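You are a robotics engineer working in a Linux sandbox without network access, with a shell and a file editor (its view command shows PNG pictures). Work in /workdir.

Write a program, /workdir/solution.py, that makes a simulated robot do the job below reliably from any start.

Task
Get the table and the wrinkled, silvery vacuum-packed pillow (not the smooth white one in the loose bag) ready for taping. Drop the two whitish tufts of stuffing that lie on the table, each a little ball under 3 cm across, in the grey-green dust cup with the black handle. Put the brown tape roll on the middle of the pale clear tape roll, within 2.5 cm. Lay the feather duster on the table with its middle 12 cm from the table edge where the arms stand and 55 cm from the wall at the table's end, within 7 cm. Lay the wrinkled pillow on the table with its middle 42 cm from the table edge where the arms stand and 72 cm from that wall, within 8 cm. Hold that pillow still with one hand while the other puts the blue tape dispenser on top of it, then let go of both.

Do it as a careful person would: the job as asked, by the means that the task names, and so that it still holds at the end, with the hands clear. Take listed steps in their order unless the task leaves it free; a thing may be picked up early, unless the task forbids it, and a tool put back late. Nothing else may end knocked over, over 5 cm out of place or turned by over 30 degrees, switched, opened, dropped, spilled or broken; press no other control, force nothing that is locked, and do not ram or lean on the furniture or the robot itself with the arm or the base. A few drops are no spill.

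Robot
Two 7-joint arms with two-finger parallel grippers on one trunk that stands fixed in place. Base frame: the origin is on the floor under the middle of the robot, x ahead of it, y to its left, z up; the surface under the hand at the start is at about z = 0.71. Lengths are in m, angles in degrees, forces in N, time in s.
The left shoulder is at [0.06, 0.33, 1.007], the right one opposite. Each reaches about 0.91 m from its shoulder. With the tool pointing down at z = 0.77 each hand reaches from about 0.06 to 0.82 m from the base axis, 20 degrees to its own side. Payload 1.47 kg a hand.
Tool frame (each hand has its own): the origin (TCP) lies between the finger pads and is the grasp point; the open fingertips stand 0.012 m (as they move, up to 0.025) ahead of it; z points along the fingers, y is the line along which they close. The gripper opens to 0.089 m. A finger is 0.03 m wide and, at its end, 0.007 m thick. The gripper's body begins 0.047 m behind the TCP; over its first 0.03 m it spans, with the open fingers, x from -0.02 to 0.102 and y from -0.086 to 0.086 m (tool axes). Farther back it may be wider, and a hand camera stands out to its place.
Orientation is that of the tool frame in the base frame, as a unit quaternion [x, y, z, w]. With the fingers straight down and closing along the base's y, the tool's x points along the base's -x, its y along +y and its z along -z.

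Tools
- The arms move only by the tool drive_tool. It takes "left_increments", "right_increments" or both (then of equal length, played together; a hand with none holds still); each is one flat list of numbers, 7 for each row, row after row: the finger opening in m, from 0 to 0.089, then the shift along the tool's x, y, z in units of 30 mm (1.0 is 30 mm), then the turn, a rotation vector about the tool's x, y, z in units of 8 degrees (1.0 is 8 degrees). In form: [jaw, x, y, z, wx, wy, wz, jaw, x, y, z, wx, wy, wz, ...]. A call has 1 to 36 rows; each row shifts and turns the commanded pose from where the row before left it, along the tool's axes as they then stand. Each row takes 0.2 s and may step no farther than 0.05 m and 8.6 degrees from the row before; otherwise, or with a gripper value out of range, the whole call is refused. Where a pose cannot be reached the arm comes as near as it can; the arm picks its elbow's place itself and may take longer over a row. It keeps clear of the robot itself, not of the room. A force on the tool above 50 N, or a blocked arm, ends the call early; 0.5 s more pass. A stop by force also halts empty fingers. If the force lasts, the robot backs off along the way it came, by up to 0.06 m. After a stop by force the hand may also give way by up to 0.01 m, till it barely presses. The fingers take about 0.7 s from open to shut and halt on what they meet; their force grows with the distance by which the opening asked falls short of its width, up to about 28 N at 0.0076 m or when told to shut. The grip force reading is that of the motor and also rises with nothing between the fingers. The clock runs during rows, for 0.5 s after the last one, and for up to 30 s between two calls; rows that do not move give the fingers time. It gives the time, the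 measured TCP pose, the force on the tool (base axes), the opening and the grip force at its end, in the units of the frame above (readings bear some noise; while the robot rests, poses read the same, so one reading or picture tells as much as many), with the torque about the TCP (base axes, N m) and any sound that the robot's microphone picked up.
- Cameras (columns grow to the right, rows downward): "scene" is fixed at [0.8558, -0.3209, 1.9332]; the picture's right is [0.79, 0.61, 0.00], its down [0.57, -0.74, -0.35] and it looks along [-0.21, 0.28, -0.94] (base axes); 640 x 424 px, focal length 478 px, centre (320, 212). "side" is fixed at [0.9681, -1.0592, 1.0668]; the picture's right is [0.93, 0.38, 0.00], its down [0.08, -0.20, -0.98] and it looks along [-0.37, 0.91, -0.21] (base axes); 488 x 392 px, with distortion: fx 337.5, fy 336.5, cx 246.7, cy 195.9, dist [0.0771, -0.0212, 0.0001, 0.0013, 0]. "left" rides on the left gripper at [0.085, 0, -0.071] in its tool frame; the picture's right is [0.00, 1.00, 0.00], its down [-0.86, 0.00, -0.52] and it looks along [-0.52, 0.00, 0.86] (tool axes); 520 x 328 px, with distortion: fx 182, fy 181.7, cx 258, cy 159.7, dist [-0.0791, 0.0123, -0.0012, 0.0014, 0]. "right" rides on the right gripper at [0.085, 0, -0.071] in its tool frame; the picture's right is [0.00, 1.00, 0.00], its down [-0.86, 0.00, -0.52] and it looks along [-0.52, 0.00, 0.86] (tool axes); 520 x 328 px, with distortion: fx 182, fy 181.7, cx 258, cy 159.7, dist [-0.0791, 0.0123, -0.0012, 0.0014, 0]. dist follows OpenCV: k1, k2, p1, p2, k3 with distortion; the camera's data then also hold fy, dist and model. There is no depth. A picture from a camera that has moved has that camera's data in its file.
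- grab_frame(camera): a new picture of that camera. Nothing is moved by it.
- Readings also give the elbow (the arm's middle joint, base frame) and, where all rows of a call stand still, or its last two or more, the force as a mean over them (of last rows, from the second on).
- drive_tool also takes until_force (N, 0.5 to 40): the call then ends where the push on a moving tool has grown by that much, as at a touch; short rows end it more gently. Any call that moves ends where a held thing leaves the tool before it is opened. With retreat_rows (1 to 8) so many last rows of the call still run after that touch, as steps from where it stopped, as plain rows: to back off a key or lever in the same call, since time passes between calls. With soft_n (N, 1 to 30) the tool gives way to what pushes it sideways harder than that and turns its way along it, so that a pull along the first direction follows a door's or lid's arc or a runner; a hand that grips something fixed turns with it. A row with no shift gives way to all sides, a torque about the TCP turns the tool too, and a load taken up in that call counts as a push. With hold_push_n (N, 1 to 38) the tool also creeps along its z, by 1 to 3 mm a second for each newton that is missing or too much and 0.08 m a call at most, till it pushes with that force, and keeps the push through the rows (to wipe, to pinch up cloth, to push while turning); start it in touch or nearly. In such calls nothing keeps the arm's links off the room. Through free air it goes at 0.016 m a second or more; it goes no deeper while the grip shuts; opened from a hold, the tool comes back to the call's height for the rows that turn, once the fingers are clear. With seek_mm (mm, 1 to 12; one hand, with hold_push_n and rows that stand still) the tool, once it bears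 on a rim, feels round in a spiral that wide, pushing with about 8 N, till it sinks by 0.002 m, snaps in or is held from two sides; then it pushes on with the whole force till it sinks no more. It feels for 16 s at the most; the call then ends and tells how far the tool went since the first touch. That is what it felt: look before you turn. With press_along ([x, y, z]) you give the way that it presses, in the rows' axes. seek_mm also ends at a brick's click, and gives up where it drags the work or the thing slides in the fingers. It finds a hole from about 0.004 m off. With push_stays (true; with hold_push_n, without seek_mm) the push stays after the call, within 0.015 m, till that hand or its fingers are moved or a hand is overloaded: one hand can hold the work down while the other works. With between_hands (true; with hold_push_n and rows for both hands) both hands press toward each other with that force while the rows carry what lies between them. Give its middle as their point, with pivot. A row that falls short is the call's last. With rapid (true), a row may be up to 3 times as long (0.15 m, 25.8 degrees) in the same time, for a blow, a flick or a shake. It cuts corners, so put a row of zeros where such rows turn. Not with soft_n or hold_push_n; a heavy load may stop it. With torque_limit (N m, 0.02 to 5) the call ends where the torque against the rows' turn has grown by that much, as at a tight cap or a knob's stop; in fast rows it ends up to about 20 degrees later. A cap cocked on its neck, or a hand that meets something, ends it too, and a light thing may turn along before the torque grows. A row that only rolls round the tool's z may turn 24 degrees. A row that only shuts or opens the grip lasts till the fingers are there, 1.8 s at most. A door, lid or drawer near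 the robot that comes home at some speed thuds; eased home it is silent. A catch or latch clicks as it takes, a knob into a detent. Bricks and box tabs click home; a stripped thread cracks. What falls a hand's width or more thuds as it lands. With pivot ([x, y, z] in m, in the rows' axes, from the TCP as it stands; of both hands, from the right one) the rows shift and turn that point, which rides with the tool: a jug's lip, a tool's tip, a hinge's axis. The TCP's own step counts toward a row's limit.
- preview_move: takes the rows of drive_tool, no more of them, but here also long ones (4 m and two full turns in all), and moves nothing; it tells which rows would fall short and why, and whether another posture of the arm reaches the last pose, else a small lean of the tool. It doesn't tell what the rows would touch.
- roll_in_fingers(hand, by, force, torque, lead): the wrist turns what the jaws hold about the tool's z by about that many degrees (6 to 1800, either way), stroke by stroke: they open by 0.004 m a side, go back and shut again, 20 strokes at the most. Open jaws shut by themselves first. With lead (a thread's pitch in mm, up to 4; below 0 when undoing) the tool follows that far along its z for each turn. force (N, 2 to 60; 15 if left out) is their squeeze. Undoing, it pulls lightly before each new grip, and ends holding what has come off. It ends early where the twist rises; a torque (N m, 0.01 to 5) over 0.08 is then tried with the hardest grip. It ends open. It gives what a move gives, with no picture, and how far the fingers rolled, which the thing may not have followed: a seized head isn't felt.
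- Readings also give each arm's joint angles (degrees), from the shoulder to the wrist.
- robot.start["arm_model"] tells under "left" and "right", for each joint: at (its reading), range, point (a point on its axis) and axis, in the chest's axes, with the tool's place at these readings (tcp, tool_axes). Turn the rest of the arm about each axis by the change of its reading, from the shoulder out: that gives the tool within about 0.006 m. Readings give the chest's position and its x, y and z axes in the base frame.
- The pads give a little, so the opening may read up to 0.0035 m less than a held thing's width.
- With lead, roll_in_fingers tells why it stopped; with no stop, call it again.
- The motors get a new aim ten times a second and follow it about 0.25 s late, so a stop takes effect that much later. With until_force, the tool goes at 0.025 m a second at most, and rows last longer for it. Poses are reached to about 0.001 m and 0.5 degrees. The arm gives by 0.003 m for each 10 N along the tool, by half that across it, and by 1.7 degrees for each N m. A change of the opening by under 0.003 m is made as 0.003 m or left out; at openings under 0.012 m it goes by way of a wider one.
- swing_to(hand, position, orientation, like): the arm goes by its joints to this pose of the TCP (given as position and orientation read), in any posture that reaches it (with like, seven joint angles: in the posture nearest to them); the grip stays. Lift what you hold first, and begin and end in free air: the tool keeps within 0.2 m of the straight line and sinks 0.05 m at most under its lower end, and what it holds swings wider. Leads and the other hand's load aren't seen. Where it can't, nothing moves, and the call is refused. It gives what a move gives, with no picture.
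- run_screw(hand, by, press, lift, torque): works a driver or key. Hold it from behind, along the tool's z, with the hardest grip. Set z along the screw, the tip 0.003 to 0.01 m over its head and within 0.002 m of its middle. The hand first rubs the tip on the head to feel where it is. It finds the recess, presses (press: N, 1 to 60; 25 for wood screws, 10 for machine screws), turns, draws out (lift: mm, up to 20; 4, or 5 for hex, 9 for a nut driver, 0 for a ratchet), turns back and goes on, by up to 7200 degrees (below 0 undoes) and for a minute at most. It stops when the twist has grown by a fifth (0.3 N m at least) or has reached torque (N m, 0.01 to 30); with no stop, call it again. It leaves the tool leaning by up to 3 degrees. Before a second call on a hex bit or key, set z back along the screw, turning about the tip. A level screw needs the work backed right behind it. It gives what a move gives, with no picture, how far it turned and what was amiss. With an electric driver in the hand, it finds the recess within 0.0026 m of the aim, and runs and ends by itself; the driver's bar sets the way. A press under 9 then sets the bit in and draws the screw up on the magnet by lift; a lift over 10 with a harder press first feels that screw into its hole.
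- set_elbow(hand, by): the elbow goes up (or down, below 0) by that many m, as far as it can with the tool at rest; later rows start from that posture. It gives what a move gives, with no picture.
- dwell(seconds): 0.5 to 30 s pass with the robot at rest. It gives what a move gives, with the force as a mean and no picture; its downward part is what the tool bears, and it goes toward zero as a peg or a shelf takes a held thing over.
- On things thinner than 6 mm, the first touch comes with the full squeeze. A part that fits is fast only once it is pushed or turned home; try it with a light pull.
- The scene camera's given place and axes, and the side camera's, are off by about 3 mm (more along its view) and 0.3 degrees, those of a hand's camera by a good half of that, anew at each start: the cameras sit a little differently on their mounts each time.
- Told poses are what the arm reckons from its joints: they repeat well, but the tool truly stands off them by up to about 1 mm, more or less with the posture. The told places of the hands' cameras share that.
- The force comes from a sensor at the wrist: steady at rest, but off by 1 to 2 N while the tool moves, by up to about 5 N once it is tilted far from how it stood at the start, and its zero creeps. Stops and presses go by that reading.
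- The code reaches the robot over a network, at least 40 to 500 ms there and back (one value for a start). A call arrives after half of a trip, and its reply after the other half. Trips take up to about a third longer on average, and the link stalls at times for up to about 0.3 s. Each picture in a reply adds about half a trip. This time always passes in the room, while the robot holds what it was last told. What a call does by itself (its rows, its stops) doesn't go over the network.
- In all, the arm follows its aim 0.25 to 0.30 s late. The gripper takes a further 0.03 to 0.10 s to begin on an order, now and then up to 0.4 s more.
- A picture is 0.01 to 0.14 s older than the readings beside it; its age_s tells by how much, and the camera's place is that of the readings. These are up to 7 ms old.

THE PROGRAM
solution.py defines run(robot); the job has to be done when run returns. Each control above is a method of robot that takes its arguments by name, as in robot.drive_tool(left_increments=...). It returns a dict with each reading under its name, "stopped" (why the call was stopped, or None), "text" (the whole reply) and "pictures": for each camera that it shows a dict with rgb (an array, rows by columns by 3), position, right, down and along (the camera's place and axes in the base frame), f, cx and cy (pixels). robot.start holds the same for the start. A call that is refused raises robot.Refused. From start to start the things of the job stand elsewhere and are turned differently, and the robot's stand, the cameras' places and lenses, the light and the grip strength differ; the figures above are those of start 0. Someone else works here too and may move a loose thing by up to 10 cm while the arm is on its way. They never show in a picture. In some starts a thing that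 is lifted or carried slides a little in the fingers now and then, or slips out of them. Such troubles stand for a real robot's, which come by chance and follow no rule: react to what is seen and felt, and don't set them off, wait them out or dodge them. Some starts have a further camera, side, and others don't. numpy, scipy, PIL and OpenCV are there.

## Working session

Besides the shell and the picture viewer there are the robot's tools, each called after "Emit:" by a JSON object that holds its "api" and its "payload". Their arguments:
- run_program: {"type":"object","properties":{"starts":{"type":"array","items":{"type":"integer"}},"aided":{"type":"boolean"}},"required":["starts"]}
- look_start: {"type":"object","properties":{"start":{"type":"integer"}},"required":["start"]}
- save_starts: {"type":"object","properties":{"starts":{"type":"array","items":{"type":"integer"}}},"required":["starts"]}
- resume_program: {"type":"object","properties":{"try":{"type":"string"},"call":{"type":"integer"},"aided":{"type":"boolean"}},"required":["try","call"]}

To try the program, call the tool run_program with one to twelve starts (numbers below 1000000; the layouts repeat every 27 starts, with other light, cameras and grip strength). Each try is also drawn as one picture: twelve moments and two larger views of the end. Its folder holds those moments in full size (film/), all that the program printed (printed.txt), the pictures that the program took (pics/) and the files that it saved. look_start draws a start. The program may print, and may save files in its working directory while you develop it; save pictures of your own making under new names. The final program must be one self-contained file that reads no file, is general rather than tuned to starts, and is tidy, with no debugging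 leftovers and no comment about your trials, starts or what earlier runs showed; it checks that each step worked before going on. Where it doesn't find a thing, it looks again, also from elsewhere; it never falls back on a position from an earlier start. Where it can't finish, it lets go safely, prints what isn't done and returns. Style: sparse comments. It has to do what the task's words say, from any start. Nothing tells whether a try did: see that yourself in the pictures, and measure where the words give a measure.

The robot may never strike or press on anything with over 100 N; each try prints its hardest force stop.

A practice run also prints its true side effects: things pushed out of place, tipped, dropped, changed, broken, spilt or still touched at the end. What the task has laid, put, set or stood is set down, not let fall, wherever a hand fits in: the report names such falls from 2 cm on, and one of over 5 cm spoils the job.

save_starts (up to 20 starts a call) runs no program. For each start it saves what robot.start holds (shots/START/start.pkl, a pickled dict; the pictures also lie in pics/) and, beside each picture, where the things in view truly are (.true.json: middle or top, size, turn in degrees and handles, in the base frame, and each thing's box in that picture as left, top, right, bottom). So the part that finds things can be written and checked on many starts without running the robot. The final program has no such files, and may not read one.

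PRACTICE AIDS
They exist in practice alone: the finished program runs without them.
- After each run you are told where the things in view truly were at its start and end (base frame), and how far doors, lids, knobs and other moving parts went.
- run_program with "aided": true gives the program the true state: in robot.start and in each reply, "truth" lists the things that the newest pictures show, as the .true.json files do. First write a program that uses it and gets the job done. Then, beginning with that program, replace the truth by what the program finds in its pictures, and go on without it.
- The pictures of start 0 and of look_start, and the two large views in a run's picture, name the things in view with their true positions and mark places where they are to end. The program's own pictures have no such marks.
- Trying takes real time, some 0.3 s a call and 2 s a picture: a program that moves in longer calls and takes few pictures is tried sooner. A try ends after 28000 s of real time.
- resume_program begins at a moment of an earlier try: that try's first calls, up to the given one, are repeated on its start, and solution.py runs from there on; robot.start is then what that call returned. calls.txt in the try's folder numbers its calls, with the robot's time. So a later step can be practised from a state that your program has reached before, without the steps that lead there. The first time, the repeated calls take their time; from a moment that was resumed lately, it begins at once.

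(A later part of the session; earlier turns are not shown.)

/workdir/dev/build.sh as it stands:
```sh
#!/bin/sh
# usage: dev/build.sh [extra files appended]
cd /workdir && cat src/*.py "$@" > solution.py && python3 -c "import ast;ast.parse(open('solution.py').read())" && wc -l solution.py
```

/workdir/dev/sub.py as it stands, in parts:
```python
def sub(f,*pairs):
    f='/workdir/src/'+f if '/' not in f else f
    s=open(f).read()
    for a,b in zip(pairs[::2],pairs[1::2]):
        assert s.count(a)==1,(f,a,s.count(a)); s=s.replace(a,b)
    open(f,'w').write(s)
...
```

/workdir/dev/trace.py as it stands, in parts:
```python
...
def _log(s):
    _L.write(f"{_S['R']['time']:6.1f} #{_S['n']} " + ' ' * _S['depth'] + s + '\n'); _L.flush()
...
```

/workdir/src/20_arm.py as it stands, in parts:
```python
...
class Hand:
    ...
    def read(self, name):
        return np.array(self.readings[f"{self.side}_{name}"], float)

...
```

```bash
cd /workdir && cat src/40_shapes.py; cat dev/trace.py; cat dev/sub.py; cat /tmp/t4.py; cat dev/sim.py
```

```text
def arc(centre, radius, start, end, count):
    return np.asarray(centre) + radius * heading(np.linspace(start, end, count)).T


def rim_pairs(outline, spacing, gaps):
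    """Pairs (inner point, outer point, outward normal) along an anticlockwise outline."""
    outline = np.r_[outline, outline[:1]]
    run = np.r_[0, np.cumsum(np.linalg.norm(np.diff(outline, axis=0), axis=1))]

    def along(lengths):
        return np.stack([np.interp(lengths % run[-1], run, outline[:, k]) for k in (0, 1)], axis=1)

    stops = np.arange(0, run[-1], spacing)
    normals = turned(along(stops + 0.002) - along(stops - 0.002), -90)
    normals /= np.linalg.norm(normals, axis=1, keepdims=True)
    inner, outer = np.array([gaps[k % len(gaps)] for k in range(len(stops))]).T[..., None]
    return np.stack([along(stops) - inner * normals, along(stops) + outer * normals, normals], axis=1)


def flat_pairs(pairs):
    return np.array([(high, low, (0, 0)) for high, low in pairs], float)


def cup_pairs():
    pairs = []
    for s in (-1, 1):
        for k, u in enumerate(s * np.linspace(0.018, 0.072, 7)):
            gap = (0.003, 0.007)[k % 2]
            pairs += [((u, gap), (u, -gap)), ((0.8 * u, 0.078), (0.8 * u, -0.025 - 0.008 * k))]
        for k, v in enumerate(np.linspace(-0.08, 0.04, 10)):
            pairs.append(((s * (0.013 + 0.004 * (k % 2)), v), (0, v)))
        for u in s * (0.025 + 0.0125 * np.arange(4)):
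            pairs += [((u, 0.058), (u, 0.073)), ((u, 0.02), (u, 0.005)), ((u, 0.04), (u + s * 0.006, 0.04))]
        for angle in np.radians(np.linspace(8, 80, 8)):
            rim = np.array([s * 0.082 * np.cos(angle) ** 0.75, -0.105 * np.sin(angle) ** 0.75])
            pairs.append((rim, 0.91 * rim))
    return flat_pairs(pairs)


def duster_pairs():
    plume = np.array([(-0.21, -0.036), (-0.06, -0.038), (0.01, -0.025), (0.07, -0.006),
                      (0.07, 0.006), (0.01, 0.025), (-0.06, 0.038), (-0.21, 0.036)])
    pairs = [(outer, inner) for inner, outer, _ in rim_pairs(plume, 0.007, [(0.007, 0.007), (0.01, 0.014)])]
    return flat_pairs(pairs + [((u, 0), (u, v)) for u in np.linspace(0.085, 0.19, 10) for v in (-0.022, 0.022)])


class Shape:
    """What a thing looks like from above (pairs of points with a step in one channel) and the room it takes."""

    def __init__(self, name, top, discs, channel=None, level=0.0, pairs=None, least=0.5, grip=None, jaw=None):
        self.name, self.top = name, top
        self.discs = np.array([(*disc, top)[:4] for disc in discs], float)
        self.channel, self.level, self.pairs, self.least = channel, level, pairs, least
        self.grip, self.jaw = grip, jaw
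        self.round = len(discs) == 1


class Thing:
    """A shape at its place. With a score of zero it has to be looked for again; with flip -1 it lies upside down."""

    def __init__(self, shape, place, yaw=0.0, base=0.0, score=1.0, flip=1):
        self.shape, self.place, self.yaw, self.base = shape, np.array(place, float), yaw, base
        self.score, self.flip = score, flip

    def point(self, local):
        return self.place + turned(np.multiply(local, (self.flip, 1)), self.yaw)

    def matches(self, other, within=0.015):
        aligned = self.shape.round or (abs(wrap(self.yaw - other.yaw)) < 12 and self.flip == other.flip)
        return aligned and distance(self.place, other.place) < within

    def discs(self):
        """Its footprint as rows of x, y, radius and height of the top."""
        discs = self.shape.discs
        return np.c_[self.point(discs[:, :2]), discs[:, 2], TABLE + self.base + discs[:, 3]]

    def hull(self):
        rims = np.concatenate([arc((x, y), radius, 0, 330, 12) for x, y, radius, _ in self.discs()])
        return np.concatenate([np.c_[rims, np.full(len(rims), TABLE + z)] for z in (0, self.base + self.shape.top)])


GAPS = [(0.002, 0.002), (0.005, 0.005), (0.009, 0.009)]
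RING = rim_pairs(arc((0, 0), 0.052, 0, 355, 72), 0.0045, GAPS)
HUB = np.array([0.002, -0.032])
PLATE = np.r_[arc(HUB, 0.0405, 145, 408, 30), [(0.029, 0.02), (0.022, 0.058), (0.015, 0.068), (-0.003, 0.068),
                                                 (-0.024, 0.042), (-0.029, 0.028), (-0.0315, 0.005)]]

CUP = Shape("dust cup", 0.123, [(u, v, 0.072) for u in (-0.014, 0.014) for v in (-0.036, 0, 0.036)],
            "light", 0.103, cup_pairs(), least=0.5)
BROWN = Shape("brown roll", 0.048, [(0, 0, 0.052)], "brown", 0.048, RING, least=0.42, grip=(0.008, 0.026), jaw=0.042)
PALE = Shape("pale roll", 0.048, [(0, 0, 0.052)], "pale", 0.048, RING)
DISPENSER = Shape("tape dispenser", 0.06, [(*HUB, 0.05), (-0.003, 0.018, 0.036), (0.004, 0.05, 0.022)],
                  "blue", 0.06, rim_pairs(PLATE, 0.004, [(0.002, 0.002), (0.004, 0.005), (0.005, 0.009)]),
                  least=0.42, grip=(0.005, 0.022), jaw=0.038)
DUSTER = Shape("feather duster", 0.045,
               [(u, 0, np.interp(u, [-0.06, 0.07], [0.04, 0.015])) for u in np.r_[-0.18:0.07:0.03, 0.08:0.21:0.02]],
               "light", 0.02, duster_pairs(), least=0.55, grip=(0.008, 0.07), jaw=0.085)
PILLOW = Shape("wrinkled pillow", 0.066,
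               [(u, v * (1 - 0.3 * (u > 0.15)), 0.06) for u in np.linspace(-0.19, 0.19, 9) for v in (-0.07, 0, 0.07)]
               + [(u, -0.044, 0.016, 0.03) for u in (0.26, 0.28, 0.3, 0.32)])
TUFT = Shape("tuft", 0.014, [(0, 0, 0.01)], least=0.45, grip=(0.003, 0.022), jaw=0.05)


def pair_scores(image, seen, pairs, cell, pad):
    """Summed steps and number of pairs in sight, for every cell at least `pad` cells inside the image."""
    rows, columns = image.shape[0] - 2 * pad, image.shape[1] - 2 * pad
    image = np.where(seen, image, np.float32("nan"))
    total, count = np.zeros((2, rows, columns), np.float32)
    for (a, b), (c, d) in np.rint(pairs[:, :2] / cell).astype(int) + pad:
        step = np.clip(image[a:a + rows, b:b + columns] - image[c:c + rows, d:d + columns], -1, 1)
        known = step == step
        total += np.where(known, step, 0)
        count += known
    return total, count


def padded(shape, grid):
    pad = int(np.linalg.norm(shape.pairs[:, :2], axis=-1).max() / grid.cell) + 2
    return Grid(grid.low - pad * grid.cell, np.float64(grid.xy[-1, -1]) + pad * grid.cell, grid.cell), pad


def refine(thing, views, half, cell, yaws):
    shape = thing.shape
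    grid = Grid.around(thing.place, half, cell)
    wide, pad = padded(shape, grid)
    yaws = [0.0] if shape.round else thing.yaw + np.asarray(yaws)
    total, count = np.zeros((2, len(yaws), *grid.xy.shape[:2]))
    for view in views:
        image, seen = view.sample(view.channel(shape.channel), wide.at(thing.base + shape.level))
        for k, yaw in enumerate(yaws):
            pairs = turned(shape.pairs * (thing.flip, 1), yaw)
            # A side wall that faces the camera hides the outline there.
            facing = ((view.origin[:2] - thing.place - pairs[:, 0]) * pairs[:, 2]).sum(1) > 0.01
            steps, known = pair_scores(image, seen, pairs[~facing], cell, pad)
            total[k] += steps
            count[k] += known
    scores = total / np.maximum(count, 0.4 * len(shape.pairs))
    smooth = ndimage.gaussian_filter(scores, (0.6, 0.8, 0.8), mode="nearest")
    k, row, column = np.unravel_index(np.argmax(smooth), scores.shape)
    return Thing(shape, grid.xy[row, column], wrap(yaws[k]), thing.base, float(scores[k, row, column]), thing.flip)


def fit(thing, views):
    """Refines a rough pose in the three views that are nearest to it."""
    def usable(view):
        patch = Grid.around(thing.place, 0.04, 0.02).at(thing.base + thing.shape.level)
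        return view.sample(view.free, patch)[1].mean() > 0.3

    views = sorted(filter(usable, views), key=lambda view: np.linalg.norm(view.origin - [*thing.place, TABLE]))[:3]
    return refine(refine(thing, views, 0.016, 0.002, np.arange(-12, 13, 3)), views, 0.004, 0.001, np.arange(-3, 4))


def find(shape, views, low, high, base=0.0, avoid=(), flips=(1,)):
    """The best match of the shape between two corners of the table, or None."""
    grid = Grid(low, high, 0.004)
    wide, pad = padded(shape, grid)
    image, seen = wide.fuse(views, shape.channel, base + shape.level, spread=0.35)
    yaws = [0.0] if shape.round else np.arange(0, 360, 10.0)
    scores = []
    for yaw in yaws:
        total, count = pair_scores(image, seen, turned(shape.pairs, yaw), grid.cell, pad)
        scores.append(total / np.maximum(count, 0.8 * len(shape.pairs)))
    best, which = np.max(scores, axis=0), np.argmax(scores, axis=0)
    for other in avoid:
        best[grid.distance(other.place) < 0.06] = -1
    peaks = grid.peaks(best, 0.04, 4)
    found = [fit(Thing(shape, grid.xy[row, column], yaws[which[row, column]], base, flip=flip), views)
             for value, row, column in peaks if value > 0.6 * peaks[0][0] for flip in flips]
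    thing = max(found, key=lambda thing: thing.score, default=None)
    return thing if thing and thing.score > shape.least else None


# ---- dev tracing ----
import json as _json, time as _time, traceback as _tb
_L = open('log.txt', 'w'); _S = {'depth': 0, 'R': None, 'truth': {}, 'n': 0, 'shots': []}
def _f(x):
    if isinstance(x, Thing):
        s = f"<{x.shape.name.split()[-1] if x.shape not in (BROWN, PALE) else x.shape.name.split()[0]} {x.place[0]:.3f},{x.place[1]:.3f} y{x.yaw:.0f} b{x.base:.3f} s{x.score:.2f}"
        T = _S['truth'].get(x.shape)
        if T:
            t = min(T, key=lambda t: distance(t['centre'], x.place))
            s += f" e{distance(t['centre'], x.place) * 1000:.0f}"
        return s + '>'
    if isinstance(x, Shape): return x.name
    if isinstance(x, Hand): return x.side[0].upper()
    if isinstance(x, np.ndarray) and x.size < 8: return '[' + ' '.join(f'{v:.3f}' if abs(v) < 2 else f'{v:.0f}' for v in x.ravel()) + ']'
    if isinstance(x, (list, tuple)) and len(x) < 9: return '(' + ' '.join(map(_f, x)) + ')'
    if isinstance(x, (float, np.floating)): return f'{x:.3f}'
    if isinstance(x, (int, bool, str, type(None), np.bool_, Exception)): return str(x)
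    return '.'
def _log(s):
    _L.write(f"{_S['R']['time']:6.1f} #{_S['n']} " + ' ' * _S['depth'] + s + '\n'); _L.flush()
def _wrap(cls, name, enter=False):
    fn = getattr(cls, name)
    def w(self, *a, **k):
        args = ' '.join(map(_f, ([self] if cls is Hand else []) + list(a)))
        if enter: _log(f'> {name} {args}')
        _S['depth'] += 1
        try: r = fn(self, *a, **k)
        except Exception as e:
            _S['depth'] -= 1; _log(f'! {name} {args}: {type(e).__name__} {e}'); raise
        _S['depth'] -= 1
        extra = f' z{self.pose[2]:.4f} F{self.upward_force:.1f} w{self.width:.4f}' if cls is Hand else ''
        if name == 'observe' and a[0].load: extra = ' held ' + _f(a[0].load.thing(a[0].pose))
        if not enter or r is not None: _log(f'{name} {"" if enter else args} -> {_f(r)}{extra}')
        return r
    w.__name__ = name
    setattr(cls, name, w)
for _n in 'sink land set_jaw press'.split(): _wrap(Hand, _n)
for _n in 'observe locate locate_pillow check_around'.split(): _wrap(Worker, _n)
for _n in 'pick take put set_aside recover let_go sweep'.split(): _wrap(Worker, _n, True)
for _n in 'spot_tuft'.split(): _wrap(Job, _n)
for _n in 'drop_tufts pick_tuft drop_tuft stack_rolls lay_duster lay_pillow load_pillow press_pillow'.split(): _wrap(Job, _n, True)
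def _truth(T):
    g = lambda n: [t for t in T if t['name'] == n and 'moves' not in t]
    for sh, n in [(CUP, 'dust cup'), (BROWN, 'packing tape roll'), (PALE, 'packing tape roll'), (DISPENSER, 'tape dispenser'), (DUSTER, 'feather duster'), (PILLOW, 'vacuum-packed pillow'), (TUFT, 'stuffing tuft')]:
        _S['truth'][sh] = g(n)
class _Proxy:
    def __init__(self, robot): self._r = robot; self.start = robot.start; self.Refused = robot.Refused
    def __getattr__(self, name):
        fn = getattr(self._r, name)
        def call(**k):
            try: r = fn(**k)
            except self.Refused as e:
                _log(f'REFUSED {name} {e}'); raise
            finally: _S['n'] += 1
            if name == 'grab_frame':
                if r.get('truth'): _truth(r['truth'])
                _S['shots'].append({'n': _S['n'], 'cam': k['camera'], 'truth': r.get('truth'), **{q: v for q, v in _S['R'].items() if q.startswith(('left_', 'right_'))}})
            elif r.get('stopped') and not ('until_force' in k and 'as much as' in r['stopped']): _log(f'STOP {name} {r["stopped"][:150]}')
            if r.get('sound') or 'hear' in r.get('text', '') or 'thud' in r.get('text', ''): _log('SOUND ' + str(r.get('sound') or [l for l in r['text'].split('\n') if 'hear' in l or 'thud' in l]))
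            return r
        return call
_init, _survey, _run = Worker.__init__, Worker.survey, run
def _init2(self, robot):
    _init(self, robot); _S['R'] = self.left.readings; _S['job'] = self
def _survey2(self):
    _survey(self)
    _S['truth'] = {}; _truth([t for s in _S['shots'] for t in s['truth'] or []])
    _log('survey ' + ' '.join(map(_f, self.room.things.values())) + ' goals ' + _f(self.room.table.spot(.12, .55)) + _f(self.room.table.spot(.42, .72)))
    _log('tufts ' + _f(self.room.tufts))
Worker.__init__, Worker.survey = _init2, _survey2
def run(robot):
    t0 = _time.process_time()
    try: _run(_Proxy(robot))
    except Exception:
        _log(_tb.format_exc()); raise
    finally:
        _log(f'cpu {_time.process_time() - t0:.0f}')
        _json.dump({'truth': robot.start.get('truth'), 'shots': _S['shots']}, open('log.json', 'w'))
def sub(f,*pairs):
    f='/workdir/src/'+f if '/' not in f else f
    s=open(f).read()
    for a,b in zip(pairs[::2],pairs[1::2]):
        assert s.count(a)==1,(f,a,s.count(a)); s=s.replace(a,b)
    open(f,'w').write(s)
def swap(f,start,end,new):
    f='/workdir/src/'+f if '/' not in f else f
    s=open(f).read(); a=s.index(start); b=s.index(end,a) if end else len(s)
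    open(f,'w').write(s[:a]+new+s[b:])
exec(open("dev/t_plan.py").read().split("\nif __name__")[0])
np.set_printoptions(suppress=True,precision=3)
job,tufts,wall=world(14); room=job.room; room.things[CUP].place=np.array([.439,-.269]); t=Thing(TUFT,(.539,-.299))
print('choose',room.choose(job.right,grips(t),TUFT.jaw,job.grip_obstacles(t)))
print('best room',max(clearance(hand_body(np.array(p),.05),job.grip_obstacles(t)) for c,p in grips(t)))
fs=[f for f in sorted(glob.glob('runs/031_start68/pics/*.png')) if '/000_' not in f]
for f in fs[17:42]:
    v=View(loadpic(f),'right'); 
    if distance(v.origin,t.place)>.25: continue
    w=v.without([room.things[CUP]]); o=[]
    for q in (v,w):
        s=[x for x in find_tufts([q],room.table,t.place-.03,t.place+.03,1)][0]; o.append(f'{s.score:.2f} e{distance(s.place,t.place)*1000:.0f}')
    print(f[-14:],v.origin,o)
# kinematic mock of the whole job. usage: sim.py first last [jitter]  (layout = n % 27; n >= 27 moves things at random)
exec(open("dev/t_plan.py").read().split("\nif __name__")[0])
import traceback, os
VERB=os.environ.get('V')
def simulate(n):
    job,tufts,wall=world(n%27); room=job.room; rng=np.random.default_rng(n); tb=room.table
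    truth=dict(room.things); notes=[]; st={'elbow':1,'high':{},'swings':0,'rows':0,'looks':0,'clear':1}
    if n>=27:
        allthings=list(truth.values())+tufts
        for t in rng.choice(allthings,2,replace=False):
            for _ in range(50):
                old=t.place; t.place=old+rng.uniform(.05,.1)*heading(rng.uniform(0,360)); d=hanging(t)
                others=np.concatenate([room.clutter]+[o.discs() for o in allthings if o is not t])
                if clearance(d,others)>.015 and (tb.from_edge(d)-d[:,2]).min()>0 and tb.from_edge(t.place)<.8 and (tb.from_wall(d)-d[:,2]).min()>.01: notes.append(f'{t.shape.name.split()[-1]}>{t.place.round(2)}'); break
                t.place=old
    room.things={k:copy.copy(v) for k,v in truth.items()}; room.tufts=list(tufts); R=job.left.readings
    def setj(h,j,check=True):
        tcp,tool,pts,_=h.linkage.forward(j); s=h.side
        R[s+'_joint angles']=np.degrees(j); R[s+'_position']=tcp; R[s+'_orientation']=Rotation.from_matrix(tool).as_quat()
        if check:
            e=tb.from_wall(pts[3])
            if e<st['elbow']: st['elbow']=e; st['at']=(st.get('step'),h.pose.round(2))
    def drive(h,poses,closing=0,**o):
        for p in poses:
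            j,err=h.linkage.solve(np.array(p,float),h.joints,4); setj(h,j); st['rows']+=1; h.aim=np.array(p[:3]),tool_axes(*p[3:])
            if h.load:
                k=h.load.shape.name.split()[-1]; st['high'][k]=max(st['high'].get(k,0),p[2]-h.load.drop-TABLE+TABLE-0*1 if 0 else h.load.thing(np.array(p)).base)
    def swing(h,pose):
        j=h.linkage.posture(pose); st['swings']+=1
        if j is None: notes.append(f'noswing {h.side[0]} {st.get("step")} {np.round(pose,2)}'); return False
        a=h.joints; dev=max(np.linalg.norm(h.linkage.forward(a+(j-a)*f)[0]-pose[:3]) for f in (.25,.5,.75))
        if dev>.035 and st.get('step'): notes.append(f'wideswing {dev:.2f} {h.side[0]} {st.get("step")} {np.round(pose,2)}')
        setj(h,j); h.aim=np.array(pose[:3]),tool_axes(*pose[3:]); return True
    Hand.drive,Hand.swing=drive,swing; Hand.straighten=lambda h:h.swing(h.pose)
    def land(h,z,f,step=.004): drive(h,between(h.pose,at_height(h.pose,z+.014),.01)); return True
    Hand.land=land; Hand.press=lambda h,r:True; Hand.rest=lambda h,rows=3:None
    def set_jaw(h,w):
        h.jaw=w; R[h.side+'_gripper_width']=w or (.015 if st.get('taking') else 0); return h.width
    Hand.set_jaw=set_jaw
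    for h in job.hands:
        h.table=tb; h.jaw=.02; p=np.array(PARKED[h.side],float); setj(h,h.linkage.posture(p),False); h.aim=p[:3],tool_axes(*p[3:])
    class V:
        def __init__(s,h): s.origin=h.aim[0]+h.aim[1]@[.085,0,-.071]; s.h=h
        def without(s,x): return s
    def look(h): st['looks']+=1; return V(h)
    job.look=look
    def true(shape):
        t=copy.copy(truth[shape]); t.score=1; return t
    def search(shape,views,low,high,base):
        if shape in truth and abs(truth[shape].base-base)<.02 and any(distance(v.origin,truth[shape].place)<(.14 if len(views)==1 else .3) for v in views): return true(shape)
    job.search=search; job.observe=lambda h,w=None: job.update(look(h),w)
    globals()['find_pillow']=lambda *a: true(PILLOW)
    def spot(h,place):
        job.update(look(h)); return next((copy.copy(t) for t in tufts if distance(t.place,place)<.01),None)
    job.spot_tuft=spot; job.note_tufts=lambda views: setattr(room,'tufts',list(tufts))
    enter=room.enter
    def enter2(t): truth[t.shape]=copy.copy(t); enter(t)
    room.enter=enter2
    take=job.take
    def take2(h,t,p):
        st['taking']=1; take(h,t,p); st['taking']=0; truth.pop(t.shape,None)
        if t.shape is TUFT: tufts[:]=[q for q in tufts if distance(q.place,t.place)>.01]
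    job.take=take2
    doubt=room.doubt
    def doubt2(*s):
        if PILLOW in s: truth[PILLOW].place=room.things[PILLOW].place
        doubt(*s)
    room.doubt=doubt2
    for name in 'drop_tufts stack_rolls lay_duster lay_pillow load_pillow'.split():
        def w(f=getattr(job,name),name=name): st['step']=name; return f()
        setattr(job,name,w)
    def pr(s): notes.append(f'{st.get("step")}: {s[9:]} L{job.left.pose.round(2)} R{job.right.pose.round(2)}' if VERB else f'{st.get("step")}: {s[9:]}'); VERB and traceback.print_exc(limit=-5)
    globals()['print']=pr
    try: undone=job.work()
    finally: del globals()['print']
    bad=[x for x in notes if '>' not in x]
    if undone or bad or st['elbow']<.145 or VERB or n<27 and 0:
        print(n,f'w{wall:.2f}','UNDONE' if undone else '',[u.split()[2] for u in undone],f"elbow {st['elbow']:.3f}",st['at'] if st['elbow']<.145 else '',list(dict.fromkeys(notes))[:5],flush=True)
    return st
if __name__=='__main__':
    np.set_printoptions(suppress=True)
    S=[simulate(n) for n in range(int(sys.argv[1]),int(sys.argv[2]))]
    print('elbow %.3f'%min(s['elbow'] for s in S),'swings',np.mean([s['swings'] for s in S]).round(),'looks',np.mean([s['looks'] for s in S]).round(),{k:np.percentile([s['high'].get(k,0) for s in S],[50,100]).round(3) for k in S[0]['high']})
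```

```bash
cd /workdir && ls runs | tail -30; ls runs/031_start80 runs/031_start68; cat runs/031_start80/printed.txt; awk 'NR>=125 && NR<=260' runs/031_start80/calls.txt | awk '{printf "%s | ", $0} END {print ""}'
```

```text
028_start57
028_start58
028_start66
029_start12
029_start20
029_start3
030_start59
030_start60
030_start61
030_start62
030_start63
030_start64
030_start65
030_start69
030_start71
030_start73
030_start74
030_start76
031_start67
031_start68
031_start70
031_start75
031_start77
031_start78
031_start80
031_start81
031_start82
031_start83
031_start84
031_start93
runs/031_start68:
calls.txt
film
film.png
pics
printed.txt
solution.py

runs/031_start80:
calls.txt
film
film.png
pics
printed.txt
solution.py
Trouble: the left arm does not get there: stopped in row 6 (left hand): the arm was blocked (forearm on something outside); the commanded pose is now the measured one
125 221.7 s grab_frame | 126 225.0 s drive_tool | 127 225.2 s grab_frame | 128 226.5 s drive_tool | 129 231.1 s drive_tool | 130 232.8 s drive_tool | 131 234.2 s drive_tool | 132 238.1 s drive_tool | 133 238.3 s grab_frame | 134 239.4 s drive_tool | 135 245.5 s drive_tool | 136 246.8 s drive_tool | 137 249.6 s drive_tool | 138 251.0 s drive_tool | 139 252.2 s drive_tool | 140 253.6 s drive_tool | 141 255.4 s drive_tool | 142 256.8 s swing_to | 143 259.0 s drive_tool | 144 262.5 s drive_tool | 145 262.7 s grab_frame | 146 265.0 s drive_tool | 147 269.6 s drive_tool | 148 272.0 s drive_tool | 149 273.4 s drive_tool | 150 277.9 s drive_tool | 151 279.4 s swing_to | 152 283.8 s drive_tool | 153 284.0 s grab_frame | 154 285.5 s swing_to | 155 286.5 s drive_tool | 156 290.9 s drive_tool | 157 292.3 s drive_tool | 158 294.6 s drive_tool | 159 296.0 s drive_tool | 160 298.0 s drive_tool | 161 300.0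 s drive_tool | 162 301.8 s drive_tool | 163 302.0 s grab_frame | 164 303.6 s drive_tool | 165 303.9 s grab_frame | 166 310.1 s drive_tool | 167 311.3 s swing_to | 168 312.9 s drive_tool | 169 313.2 s grab_frame | 170 315.1 s drive_tool | 171 317.7 s drive_tool | 172 317.9 s grab_frame | 173 320.1 s drive_tool | 174 321.4 s swing_to | 175 323.3 s drive_tool | 176 323.5 s grab_frame | 177 325.5 s swing_to | 178 327.5 s drive_tool | 179 328.9 s drive_tool | 180 329.9 s drive_tool | 181 330.8 s drive_tool | 182 333.1 s drive_tool | 183 334.4 s swing_to | 184 335.8 s drive_tool | 185 340.0 s drive_tool | 186 340.2 s grab_frame | 187 342.2 s drive_tool | 188 342.5 s grab_frame | 189 345.8 s drive_tool | 190 346.1 s grab_frame | 191 348.3 s drive_tool | 192 348.5 s grab_frame | 193 353.2 s drive_tool | 194 353.5 s grab_frame | 195 355.8 s swing_to | 196 357.4 s drive_tool | 197 359.9 s drive_tool | 198 360.2 s grab_frame | 199 363.3 s drive_tool | 200 363.5 s grab_frame | 201 365.4 s swing_to | 202 367.2 s drive_tool | 203 368.4 s swing_to | 204 370.0 s drive_tool | 205 374.9 s drive_tool | 206 376.7 s drive_tool | 207 378.9 s drive_tool | 208 380.3 s drive_tool | 209 382.9 s drive_tool | 210 384.2 s drive_tool | 211 385.6 s drive_tool | 212 387.0 s drive_tool | 213 388.4 s drive_tool | 214 389.8 s drive_tool | 215 391.2 s drive_tool | 216 395.8 s drive_tool | 217 397.4 s drive_tool | 218 400.4 s drive_tool | 219 400.6 s grab_frame | 220 403.2 s drive_tool | 221 403.5 s grab_frame | 222 406.7 s drive_tool | 223 407.0 s grab_frame | 224 409.6 s drive_tool | 225 409.9 s grab_frame | 226 413.3 s drive_tool | 227 414.3 s drive_tool | 228 416.5 s drive_tool | 229 417.9 s drive_tool | 230 420.7 s drive_tool | 231 422.1 s drive_tool | 232 423.5 s drive_tool | 233 424.9 s drive_tool |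 234 426.3 s drive_tool | 235 427.7 s drive_tool | 236 429.1 s drive_tool | 237 430.5 s drive_tool | 238 431.9 s drive_tool | 239 433.2 s drive_tool | 240 434.6 s drive_tool | 241 436.0 s drive_tool | 242 442.4 s drive_tool | 243 443.7 s swing_to | 244 446.0 s drive_tool | 245 446.2 s grab_frame | 246 449.5 s drive_tool | 247 449.8 s grab_frame | 248 452.1 s swing_to | 249 454.4 s drive_tool | 250 454.6 s grab_frame | 251 455.9 s drive_tool | 252 461.5 s drive_tool | 253 463.5 s drive_tool | 254 464.9 s drive_tool | 255 465.1 s grab_frame | 256 471.2 s drive_tool | 257 472.5 s swing_to | 258 473.5 s drive_tool | 259 474.9 s drive_tool | 260 476.3 s drive_tool | 
```

```bash
cd /workdir && python3 - <<'E'
exec(open('dev/sub.py').read())
sub('dev/trace.py', """_log(f'STOP {name} {r["stopped"][:150]}')""", """_log(f'STOP {name} {r["stopped"][:150]} ' + ' '.join(f'{q}={np.round(r[q], 3).tolist()}' for q in r if q.endswith(('position', 'orientation', 'angles', 'elbow'))))""")
E
dev/build.sh dev/trace.py; python3 - <<'E'
import json,glob
import numpy as np
for f in sorted(glob.glob('/workdir/runs/031_start80/pics/*.json')):
    n=f.split('/')[-1]
    if 'true' in n: continue
    d=json.load(open(f))
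    if 'left' in n: print(n, np.round(d['position'],3), np.round(d['along'],2), np.round(d['right'],2))
E
```

```text
1692 solution.py
000_left.json [0.333 0.198 1.138] [ 0.52 -0.   -0.86] [ 0.  1. -0.]
044_left.json [0.471 0.33  1.034] [-0.36  0.   -0.93] [-0. -1.  0.]
049_left.json [0.471 0.11  1.034] [-0.36  0.   -0.93] [-0. -1. -0.]
052_left.json [0.661 0.111 1.047] [-0.16 -0.   -0.99] [-0. -1.  0.]
054_left.json [0.828 0.12  1.066] [ 0.07  0.   -1.  ] [-0. -1. -0.]
057_left.json [0.859 0.329 1.086] [ 0.07  0.   -1.  ] [-0. -1. -0.]
059_left.json [0.672 0.331 1.057] [-0.16 -0.   -0.99] [-0. -1.  0.]
112_left.json [0.681 0.32  0.894] [-0.52  0.   -0.86] [-0. -1. -0.]
114_left.json [0.908 0.382 1.057] [ 0.07  0.01 -1.  ] [ 0.06 -1.   -0.  ]
117_left.json [0.68  0.32  0.893] [-0.52  0.   -0.85] [-0. -1.  0.]
124_left.json [0.373 0.407 0.89 ] [-0.52 -0.   -0.85] [-0. -1.  0.]
138_left.json [0.355 0.457 1.032] [-0.33 -0.14 -0.93] [ 0.39 -0.92  0.  ]
141_left.json [0.448 0.495 1.033] [-0.33 -0.14 -0.93] [ 0.39 -0.92 -0.  ]
143_left.json [0.354 0.459 1.035] [-0.33 -0.14 -0.93] [ 0.4  -0.92 -0.  ]
152_left.json [0.4   0.131 1.034] [-0.32 -0.16 -0.93] [ 0.45 -0.89 -0.  ]
154_left.json [0.47  0.21  0.906] [-0.48 -0.18 -0.86] [ 0.35 -0.94  0.  ]
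161_left.json [0.588 0.411 0.95 ] [-0.48 -0.2  -0.86] [ 0.39 -0.92 -0.  ]
175_left.json [0.896 0.385 0.916] [-0.19 -0.03 -0.98] [ 0.18 -0.98 -0.  ]
184_left.json [0.306 0.082 0.928] [ 0.03  0.19 -0.98] [-0.98  0.17 -0.  ]
195_left.json [0.296 0.038 1.034] [ 0.11  0.34 -0.93] [-0.95  0.31 -0.  ]
197_left.json [ 0.363 -0.037  1.034] [ 0.11  0.34 -0.93] [-0.95  0.31 -0.  ]
205_left.json [0.523 0.322 1.034] [-0.36  0.01 -0.93] [-0.02 -1.    0.  ]
209_left.json [0.32  0.022 1.034] [-0.23  0.28 -0.93] [-0.77 -0.64 -0.  ]
233_left.json [0.519 0.327 1.034] [-0.36  0.   -0.93] [-0.01 -1.    0.  ]
235_left.json [0.319 0.026 1.034] [-0.23  0.28 -0.93] [-0.76 -0.65 -0.  ]
284_left.json [0.59  0.412 0.926] [-0.49 -0.18 -0.86] [ 0.34 -0.94 -0.  ]
286_left.json [0.356 0.46  1.035] [-0.33 -0.14 -0.93] [ 0.4  -0.92  0.  ]
290_left.json [0.588 0.411 0.926] [-0.48 -0.18 -0.86] [ 0.34 -0.94  0.  ]
295_left.json [0.586 0.416 0.852] [-0.48 -0.2  -0.86] [ 0.39 -0.92 -0.  ]
312_left.json [ 0.626 -0.074  1.033] [-0.33 -0.14 -0.93] [ 0.39 -0.92 -0.  ]
314_left.json [ 0.704 -0.155  1.033] [-0.29  0.22 -0.93] [-0.6 -0.8  0. ]
321_left.json [0.352 0.437 1.034] [-0.29  0.21 -0.93] [-0.6 -0.8  0. ]
326_left.json [0.446 0.498 1.033] [-0.33 -0.14 -0.93] [ 0.4  -0.92 -0.  ]
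338_left.json [0.326 0.049 1.034] [-0.36 -0.06 -0.93] [ 0.18 -0.98 -0.  ]
341_left.json [ 0.392 -0.026  1.034] [-0.36 -0.07 -0.93] [ 0.18 -0.98 -0.  ]
359_left.json [ 0.623 -0.088  1.034] [-0.29  0.22 -0.93] [-0.6 -0.8  0. ]
362_left.json [ 0.704 -0.147  1.032] [-0.29  0.22 -0.93] [-0.6 -0.8  0. ]
```

Emit:
{"api": "run_program", "payload": {"starts": [80], "aided": true}}

```text
start 80: the program ran to its end; ended at 530 s after 300 calls; force stops 0; side effects: none; picture: runs/032_start80/film.png
truly, at the start (base frame, m): stuffing tuft middle [0.669, -0.358, 0.715], turned -126.0 degrees; dust cup middle [0.361, -0.414, 0.771], turned -144.0 degrees; stuffing tuft middle [0.461, -0.238, 0.715], turned -83.0 degrees; packing tape roll middle [0.597, 0.359, 0.734], turned 6.0 degrees; packing tape roll middle [0.337, 0.444, 0.734], turned 106.0 degrees; feather duster middle [0.93, 0.386, 0.727], turned -170.0 degrees; packing table back strip top [0.315, -0.25, 0.71], turned 90.0 degrees; vacuum-packed pillow middle [0.82, -0.059, 0.74]; packing table middle [0.64, -0.207, 0.355], turned 90.0 degrees; tape dispenser middle [0.381, 0.121, 0.74], turned 124.0 degrees; packing tape roll middle [0.407, 0.141, 0.74], turned to 0.0 degrees (shut 0.0, open 360.0); tape brake middle [0.432, 0.111, 0.74], turned to -0.0 degrees (shut 0.0, open 2.0); shipping label middle [0.5, 0.14, 0.71], turned -98.0 degrees
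truly, at the end (base frame, m): stuffing tuft middle [0.391, -0.364, 0.719], turned -31.0 degrees; dust cup middle [0.361, -0.414, 0.771], turned -144.0 degrees; stuffing tuft middle [0.342, -0.382, 0.719], turned 52.0 degrees; packing tape roll middle [0.336, 0.447, 0.782], turned 8.0 degrees; packing tape roll middle [0.337, 0.444, 0.734], turned 106.0 degrees; feather duster middle [0.304, 0.044, 0.727], turned 81.0 degrees; packing table back strip top [0.315, -0.25, 0.71], turned 90.0 degrees; vacuum-packed pillow middle [0.605, -0.115, 0.74]; packing table middle [0.64, -0.207, 0.355], turned 90.0 degrees; tape dispenser middle [0.604, -0.088, 0.803], turned 123.0 degrees; shipping label middle [0.5, 0.14, 0.71], turned -98.0 degrees
truly, parts that move: packing tape roll turns from 0 (shut) to 360 (open) degrees: 0 at the start, 0 to 0 on the way, 0 at the end; tape brake turns from 0 (shut) to 2 (open) degrees: -0 at the start, -0 to -0 on the way, -0 at the end; packing tape roll turns from 0 (shut) to 360 (open) degrees: 1.2 at the start, 1.2 to 1.2 on the way, 1.2 at the end; packing tape roll turns from 0 (shut) to 360 (open) degrees: 1.2 at the start, 1.2 to 1.2 on the way, 1.2 at the end; packing tape roll turns from 0 (shut) to 360 (open) degrees: 1.1 at the start, 1.1 to 1.1 on the way, 1.1 at the end; packing tape roll turns from 0 (shut) to 360 (open) degrees: 1.1 at the start, 1.1 to 1.1 on the way, 1.1 at the end; packing tape roll turns from 0 (shut) to 360 (open) degrees: 1.1 at the start, 1.1 to 1.1 on the way, 1.1 at the end; packing tape roll turns from 0 (shut) to 360 (open) degrees: 1.1 at the start, 1.1 to 1.1 on the way, 1.1 at the end
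```

```bash
cd /workdir && cat runs/032_start80/printed.txt; grep -n -B14 -A6 STOP runs/032_start80/log.txt | cut -c1-420 | head -70; grep survey runs/032_start80/log.txt | cut -c1-500
```

```text
  68.7 #49 survey <cup 0.359,-0.414 y-146 b0.000 s0.76 e2> <brown 0.597,0.363 y0 b0.000 s0.96 e4> <dispenser 0.381,0.121 y125 b0.000 s0.77 e0> <pale 0.337,0.450 y0 b0.000 s0.78 e6> <duster 0.928,0.382 y10 b0.000 s0.86 e4> <pillow 0.824,-0.061 y99 b0.000 s0.11 e5> goals [0.303 0.056][0.603 -0.116]
```

```bash
cd /workdir && python3 - <<'E'
import json,glob
import numpy as np
calls=[l.split() for l in open('runs/031_start80/calls.txt') if 'grab' in l]
fs=[f for f in sorted(glob.glob('/workdir/runs/031_start80/pics/*.json')) if 'true' not in f and '/000_' not in f]
print(len(calls),len(fs))
for c,f in zip(calls,fs):
    d=json.load(open(f)); r=d['right']
    if int(c[0])>95: print(c[0],c[1],f.split('/')[-1][:-5], np.round(d['position'],2), round(np.degrees(np.arctan2(r[0],-r[1]))))
E
awk 'NR>=260' runs/031_start80/calls.txt | awk '{printf "%s %s %s| ", $1,$2,substr($4,1,2)} END {print ""}'; grep -v "set_jaw\|sink" runs/032_start80/log.txt | sed -n '25,120p' | cut -c1-170
```

```text
67 67
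100 186.5 124_left [0.37 0.41 0.89] 0
112 205.5 138_left [0.36 0.46 1.03] 23
115 208.4 141_left [0.45 0.49 1.03] 23
117 211.1 143_left [0.35 0.46 1.04] 23
125 221.7 152_left [0.4  0.13 1.03] 27
127 225.2 154_left [0.47 0.21 0.91] 21
133 238.3 161_left [0.59 0.41 0.95] 23
145 262.7 175_left [0.9  0.38 0.92] 10
153 284.0 184_left [0.31 0.08 0.93] -100
163 302.0 195_left [0.3  0.04 1.03] -108
165 303.9 197_left [ 0.36 -0.04  1.03] -108
169 313.2 202_right [ 0.38 -0.42  1.03] -16
172 317.9 205_left [0.52 0.32 1.03] -1
176 323.5 209_left [0.32 0.02 1.03] -50
186 340.2 220_right [ 0.81 -0.19  1.06] 10
188 342.5 222_right [ 0.89 -0.18  1.09] 10
190 346.1 225_right [0.79 0.04 1.08] 27
192 348.5 227_right [0.74 0.06 1.08] 30
194 353.5 229_right [ 0.38 -0.42  1.03] -15
198 360.2 233_left [0.52 0.33 1.03] -1
200 363.5 235_left [0.32 0.03 1.03] -50
219 400.6 256_right [ 0.59 -0.25  1.06] 9
221 403.5 258_right [ 0.71 -0.23  1.06] 9
223 407.0 261_right [0.66 0.04 1.06] 31
225 409.9 263_right [0.54 0.02 1.06] 36
245 446.2 284_left [0.59 0.41 0.93] 20
247 449.8 286_left [0.36 0.46 1.03] 23
250 454.6 290_left [0.59 0.41 0.93] 20
255 465.1 295_left [0.59 0.42 0.85] 23
271 498.3 312_left [ 0.63 -0.07  1.03] 23
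273 501.6 314_left [ 0.7  -0.15  1.03] -37
279 511.6 321_left [0.35 0.44 1.03] -37
284 518.1 326_left [0.45 0.5  1.03] 23
295 532.3 338_left [0.33 0.05 1.03] 10
298 535.4 341_left [ 0.39 -0.03  1.03] 11
305 549.3 348_right [ 0.6  -0.25  1.06] 9
307 551.4 350_right [ 0.72 -0.23  1.06] 9
309 554.8 352_right [0.67 0.04 1.06] 31
311 557.7 355_right [0.55 0.02 1.06] 36
315 567.0 359_left [ 0.62 -0.09  1.03] -37
318 571.1 362_left [ 0.7  -0.15  1.03] -37
260 476.3 dr| 261 479.1 dr| 262 480.5 dr| 263 482.3 dr| 264 484.7 dr| 265 487.6 dr| 266 489.6 dr| 267 491.0 dr| 268 492.2 dr| 269 496.2 dr| 270 498.1 dr| 271 498.3 gr| 272 501.3 dr| 273 501.6 gr| 274 506.3 dr| 275 507.5 sw| 276 509.1 dr| 277 510.3 sw| 278 511.3 dr| 279 511.6 gr| 280 512.9 sw| 281 514.5 dr| 282 515.9 sw| 283 517.8 dr| 284 518.1 gr| 285 519.6 sw| 286 521.2 dr| 287 522.5 sw| 288 523.8 dr| 289 525.0 sw| 290 526.5 dr| 291 527.7 sw| 292 529.1 dr| 293 530.3 sw| 294 532.1 dr| 295 532.3 gr| 296 533.7 sw| 297 535.1 dr| 298 535.4 gr| 299 539.0 dr| 300 540.4 sw| 301 542.6 dr| 302 544.7 sw| 303 546.7 dr| 304 549.0 dr| 305 549.3 gr| 306 551.1 dr| 307 551.4 gr| 308 554.6 dr| 309 554.8 gr| 310 557.5 dr| 311 557.7 gr| 312 561.3 dr| 313 562.5 sw| 314 566.8 dr| 315 567.0 gr| 316 569.4 sw| 317 570.8 dr| 318 571.1 gr| 319 572.9 sw| 320 573.9 dr| 321 574.9 dr| 322 579.4 dr| 323 580.7 sw| 324 581.7 dr| 
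 162.7 #89  > pick L brown roll
 169.7 #93   observe L brown roll -> <brown 0.595,0.363 y0 b0.000 s0.99 e4>
 172.9 #95   check_around . L -> True
 177.4 #97   observe L brown roll -> <brown 0.595,0.363 y0 b0.000 s0.99 e4>
 177.4 #97   check_around . L -> False
 177.4 #97   > take L <brown 0.595,0.363 y0 b0.000 s0.99 e4> [0.595 0.320 0.748 -0.000 0.000]
 192.2 #103  observe L pale roll -> <pale 0.336,0.447 y0 b0.000 s0.94 e3> held <brown 0.287,0.450 y0 b0.073 s1.00 e1>
 194.3 #104  > put L [0.336 0.404 0.796 -0.000 0.000]
 204.6 #111   land L 0.782 2.500 -> True z0.7972 F0.0 w0.0177
 213.0 #118 locate brown roll -> <brown 0.334,0.449 y0 b0.048 s0.90 e3>
 213.0 #118 > lay_duster 
 224.7 #128  check_around [0.303 0.056 0.250 0.710] -> True
 224.7 #128  > pick L tape dispenser
 227.6 #130   observe L tape dispenser -> <dispenser 0.381,0.121 y128 b0.000 s0.92 e0>
 227.6 #130   check_around . L -> False
 227.6 #130   > take L <dispenser 0.381,0.121 y128 b0.000 s0.92 e0> [0.390 0.178 0.760 23 0.000]
 237.1 #134  > set_aside L .
 241.1 #136   observe L -> None held <dispenser 0.501,0.321 y128 b0.121 s1.00 e7>
 241.1 #136   > put L [0.510 0.378 0.760 23 0.000]
 254.1 #141    land L 0.746 2.500 -> True z0.7611 F-0.5 w0.0163
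 259.5 #144  > pick L feather duster
 262.7 #146   observe L feather duster -> <duster 0.923,0.388 y9 b0.000 s0.98 e7>
 262.7 #146   check_around . L -> False
 262.7 #146   > take L <duster 0.923,0.388 y9 b0.000 s0.98 e7> [0.844 0.375 0.744 9 20]
 283.0 #154  observe L -> None held <duster 0.303,0.056 y-100 b0.090 s1.00 e12>
 283.0 #154  > put L [0.317 0.135 0.744 -100 20]
 297.8 #162   land L 0.730 2.500 -> True z0.7498 F0.4 w0.0372
 310.7 #172 locate feather duster -> <duster 0.305,0.045 y-99 b0.000 s0.92 e2>
 310.7 #172 > lay_pillow 
 323.9 #181  check_around . -> True
 323.9 #181  > press_pillow R [0.766 -0.075 0.791 20 12] 0.080 5
 339.0 #188   land R 0.766 2 -> True z0.7851 F1.0 w0.0800
 347.4 #194   press R 5.000 -> True z0.7779 F5.1 w0.0808
 347.4 #194  press_pillow  -> 0.000
 362.6 #204  locate_pillow  -> <pillow 0.609,-0.119 y98 b0.000 s0.11 e6>
 362.6 #204 > load_pillow 
 362.6 #204  > press_pillow R [0.632 -0.278 0.797 5 0.000] 0.040 8.500
 375.7 #210   land R 0.772 2 -> True z0.7917 F1.4 w0.0401
 389.7 #220   press R 8.500 -> True z0.7797 F8.8 w0.0409
 389.7 #220  press_pillow  -> 0.000
 396.1 #221  > pick L tape dispenser
 398.5 #223   observe L tape dispenser -> <dispenser 0.497,0.326 y123 b0.000 s0.89 e1>
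 404.3 #227   check_around . L -> True
 408.1 #229   observe L tape dispenser -> <dispenser 0.498,0.327 y124 b0.000 s0.92 e2>
 408.1 #229   check_around . L -> False
 408.1 #229   > take L <dispenser 0.498,0.327 y124 b0.000 s0.92 e2> [0.511 0.383 0.760 19 0.000]
 419.6 #234  observe L -> None held <dispenser 0.498,0.327 y124 b0.022 s1.00 e4>
 419.6 #234  press R 4.000 -> True z0.7797 F7.6 w0.0036
 425.8 #235  > put L [0.618 -0.033 0.821 19 0.000]
 433.9 #240   land L 0.807 2.500 -> True z0.8215 F-0.3 w0.0156
 455.4 #251 locate tape dispenser -> <dispenser 0.606,-0.084 y121 b0.058 s0.78 e4>
 469.2 #260 locate brown roll -> <brown 0.336,0.449 y0 b0.048 s0.90 e2>
 486.3 #274 locate feather duster -> <duster 0.301,0.047 y-99 b0.000 s0.91 e5>
 505.6 #287 locate_pillow  -> <pillow 0.603,-0.119 y99 b0.000 s0.11 e4>
 518.2 #294 locate tape dispenser -> <dispenser 0.607,-0.084 y124 b0.058 s0.80 e5>
 518.2 #294 > recover None
 529.7 #300 cpu 27
```

```bash
cd /workdir && cat > solution.py <<'E'
import numpy as np
def run(robot):
    s = robot.start
    print({k: s[k] for k in s if k.startswith('left') or k in ('stopped', 'time')})
E
```

```text
(no output)
```

Emit:
{"api": "resume_program", "payload": {"try": "031_start80", "call": 179, "aided": true}}

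```text
start 80: the program ran to its end; ended at 329 s after 0 calls; force stops 0; side effects: none; picture: runs/033_start80/film.png
truly, at the start (base frame, m): stuffing tuft middle [0.669, -0.358, 0.715], turned -126.0 degrees; dust cup middle [0.361, -0.414, 0.771], turned -144.0 degrees; stuffing tuft middle [0.461, -0.238, 0.715], turned -83.0 degrees; packing tape roll middle [0.597, 0.359, 0.734], turned 6.0 degrees; packing tape roll middle [0.337, 0.444, 0.734], turned 106.0 degrees; feather duster middle [0.93, 0.386, 0.727], turned -170.0 degrees; packing table back strip top [0.315, -0.25, 0.71], turned 90.0 degrees; vacuum-packed pillow middle [0.82, -0.059, 0.74]; packing table middle [0.64, -0.207, 0.355], turned 90.0 degrees; tape dispenser middle [0.381, 0.121, 0.74], turned 124.0 degrees; packing tape roll middle [0.407, 0.141, 0.74], turned to 0.0 degrees (shut 0.0, open 360.0); tape brake middle [0.432, 0.111, 0.74], turned to -0.0 degrees (shut 0.0, open 2.0); shipping label middle [0.5, 0.14, 0.71], turned -98.0 degrees
truly, at the end (base frame, m): stuffing tuft middle [0.334, -0.333, 0.719], turned -133.0 degrees; dust cup middle [0.361, -0.414, 0.771], turned -144.0 degrees; stuffing tuft middle [0.356, -0.369, 0.719], turned 145.0 degrees; packing tape roll middle [0.337, 0.447, 0.782], turned 7.0 degrees; packing tape roll middle [0.337, 0.444, 0.734], turned 106.0 degrees; feather duster middle [0.304, 0.039, 0.727], turned 82.0 degrees; packing table back strip top [0.315, -0.25, 0.71], turned 90.0 degrees; vacuum-packed pillow middle [0.82, -0.059, 0.74]; packing table middle [0.64, -0.207, 0.355], turned 90.0 degrees; tape dispenser middle [0.498, 0.325, 0.74], turned 124.0 degrees; shipping label middle [0.5, 0.14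, 0.71], turned -98.0 degrees; packing tape roll middle [0.524, 0.344, 0.74], turned to 0.2 degrees (shut 0.0, open 360.0); tape brake middle [0.549, 0.314, 0.74], turned to -0.0 degrees (shut 0.0, open 2.0)
truly, parts that move: packing tape roll turns from 0 (shut) to 360 (open) degrees: 0 at the start, 0 to 0 on the way, 0 at the end; tape brake turns from 0 (shut) to 2 (open) degrees: -0 at the start, -0 to -0 on the way, -0 at the end; packing tape roll turns from 0 (shut) to 360 (open) degrees: 0.3 at the start, 0.3 to 0.3 on the way, 0.3 at the end; packing tape roll turns from 0 (shut) to 360 (open) degrees: 0.3 at the start, 0.3 to 0.3 on the way, 0.3 at the end; packing tape roll turns from 0 (shut) to 360 (open) degrees: 0.2 at the start, 0.2 to 0.2 on the way, 0.2 at the end; packing tape roll turns from 0 (shut) to 360 (open) degrees: 0.2 at the start, 0.2 to 0.2 on the way, 0.2 at the end; packing tape roll turns from 0 (shut) to 360 (open) degrees: 0.2 at the start, 0.2 to 0.2 on the way, 0.2 at the end; packing tape roll turns from 0 (shut) to 360 (open) degrees: 0.2 at the start, 0.2 to 0.2 on the way, 0.2 at the end
{'stopped': None, 'time': 328.9, 'left_position': [0.3095, 0.1605, 0.9768], 'left_orientation': [0.954, -0.288, 0.085, 0.024], 'left_force': [-0.1, 0.0, 0.4], 'left_wrist_torque': [0.01, -0.01, -0.01], 'left_gripper_width': 0.0851, 'left_grip_force': 0.1, 'left_joint angles': [37.4, -43.7, -2.6, 154.4, -2.7, 59.2, 3.0], 'left_elbow': [-0.069, 0.4321, 1.2552], "left joints allow a turn about the tool's z of": [240.0, -220.0]}
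```

```bash
cd /workdir && cat > solution.py <<'E'
import numpy as np
def run(robot):
    s = robot.start
    print({k: s[k] for k in s if k.startswith('left') or k in ('stopped', 'time')})
    print(s.get('pictures', {}).keys())
    import pickle
    pickle.dump({k: s[k] for k in s if k != 'pictures'}, open('start.pkl', 'wb'))
    robot.grab_frame(camera='scene')
E
```

```text
(no output)
```

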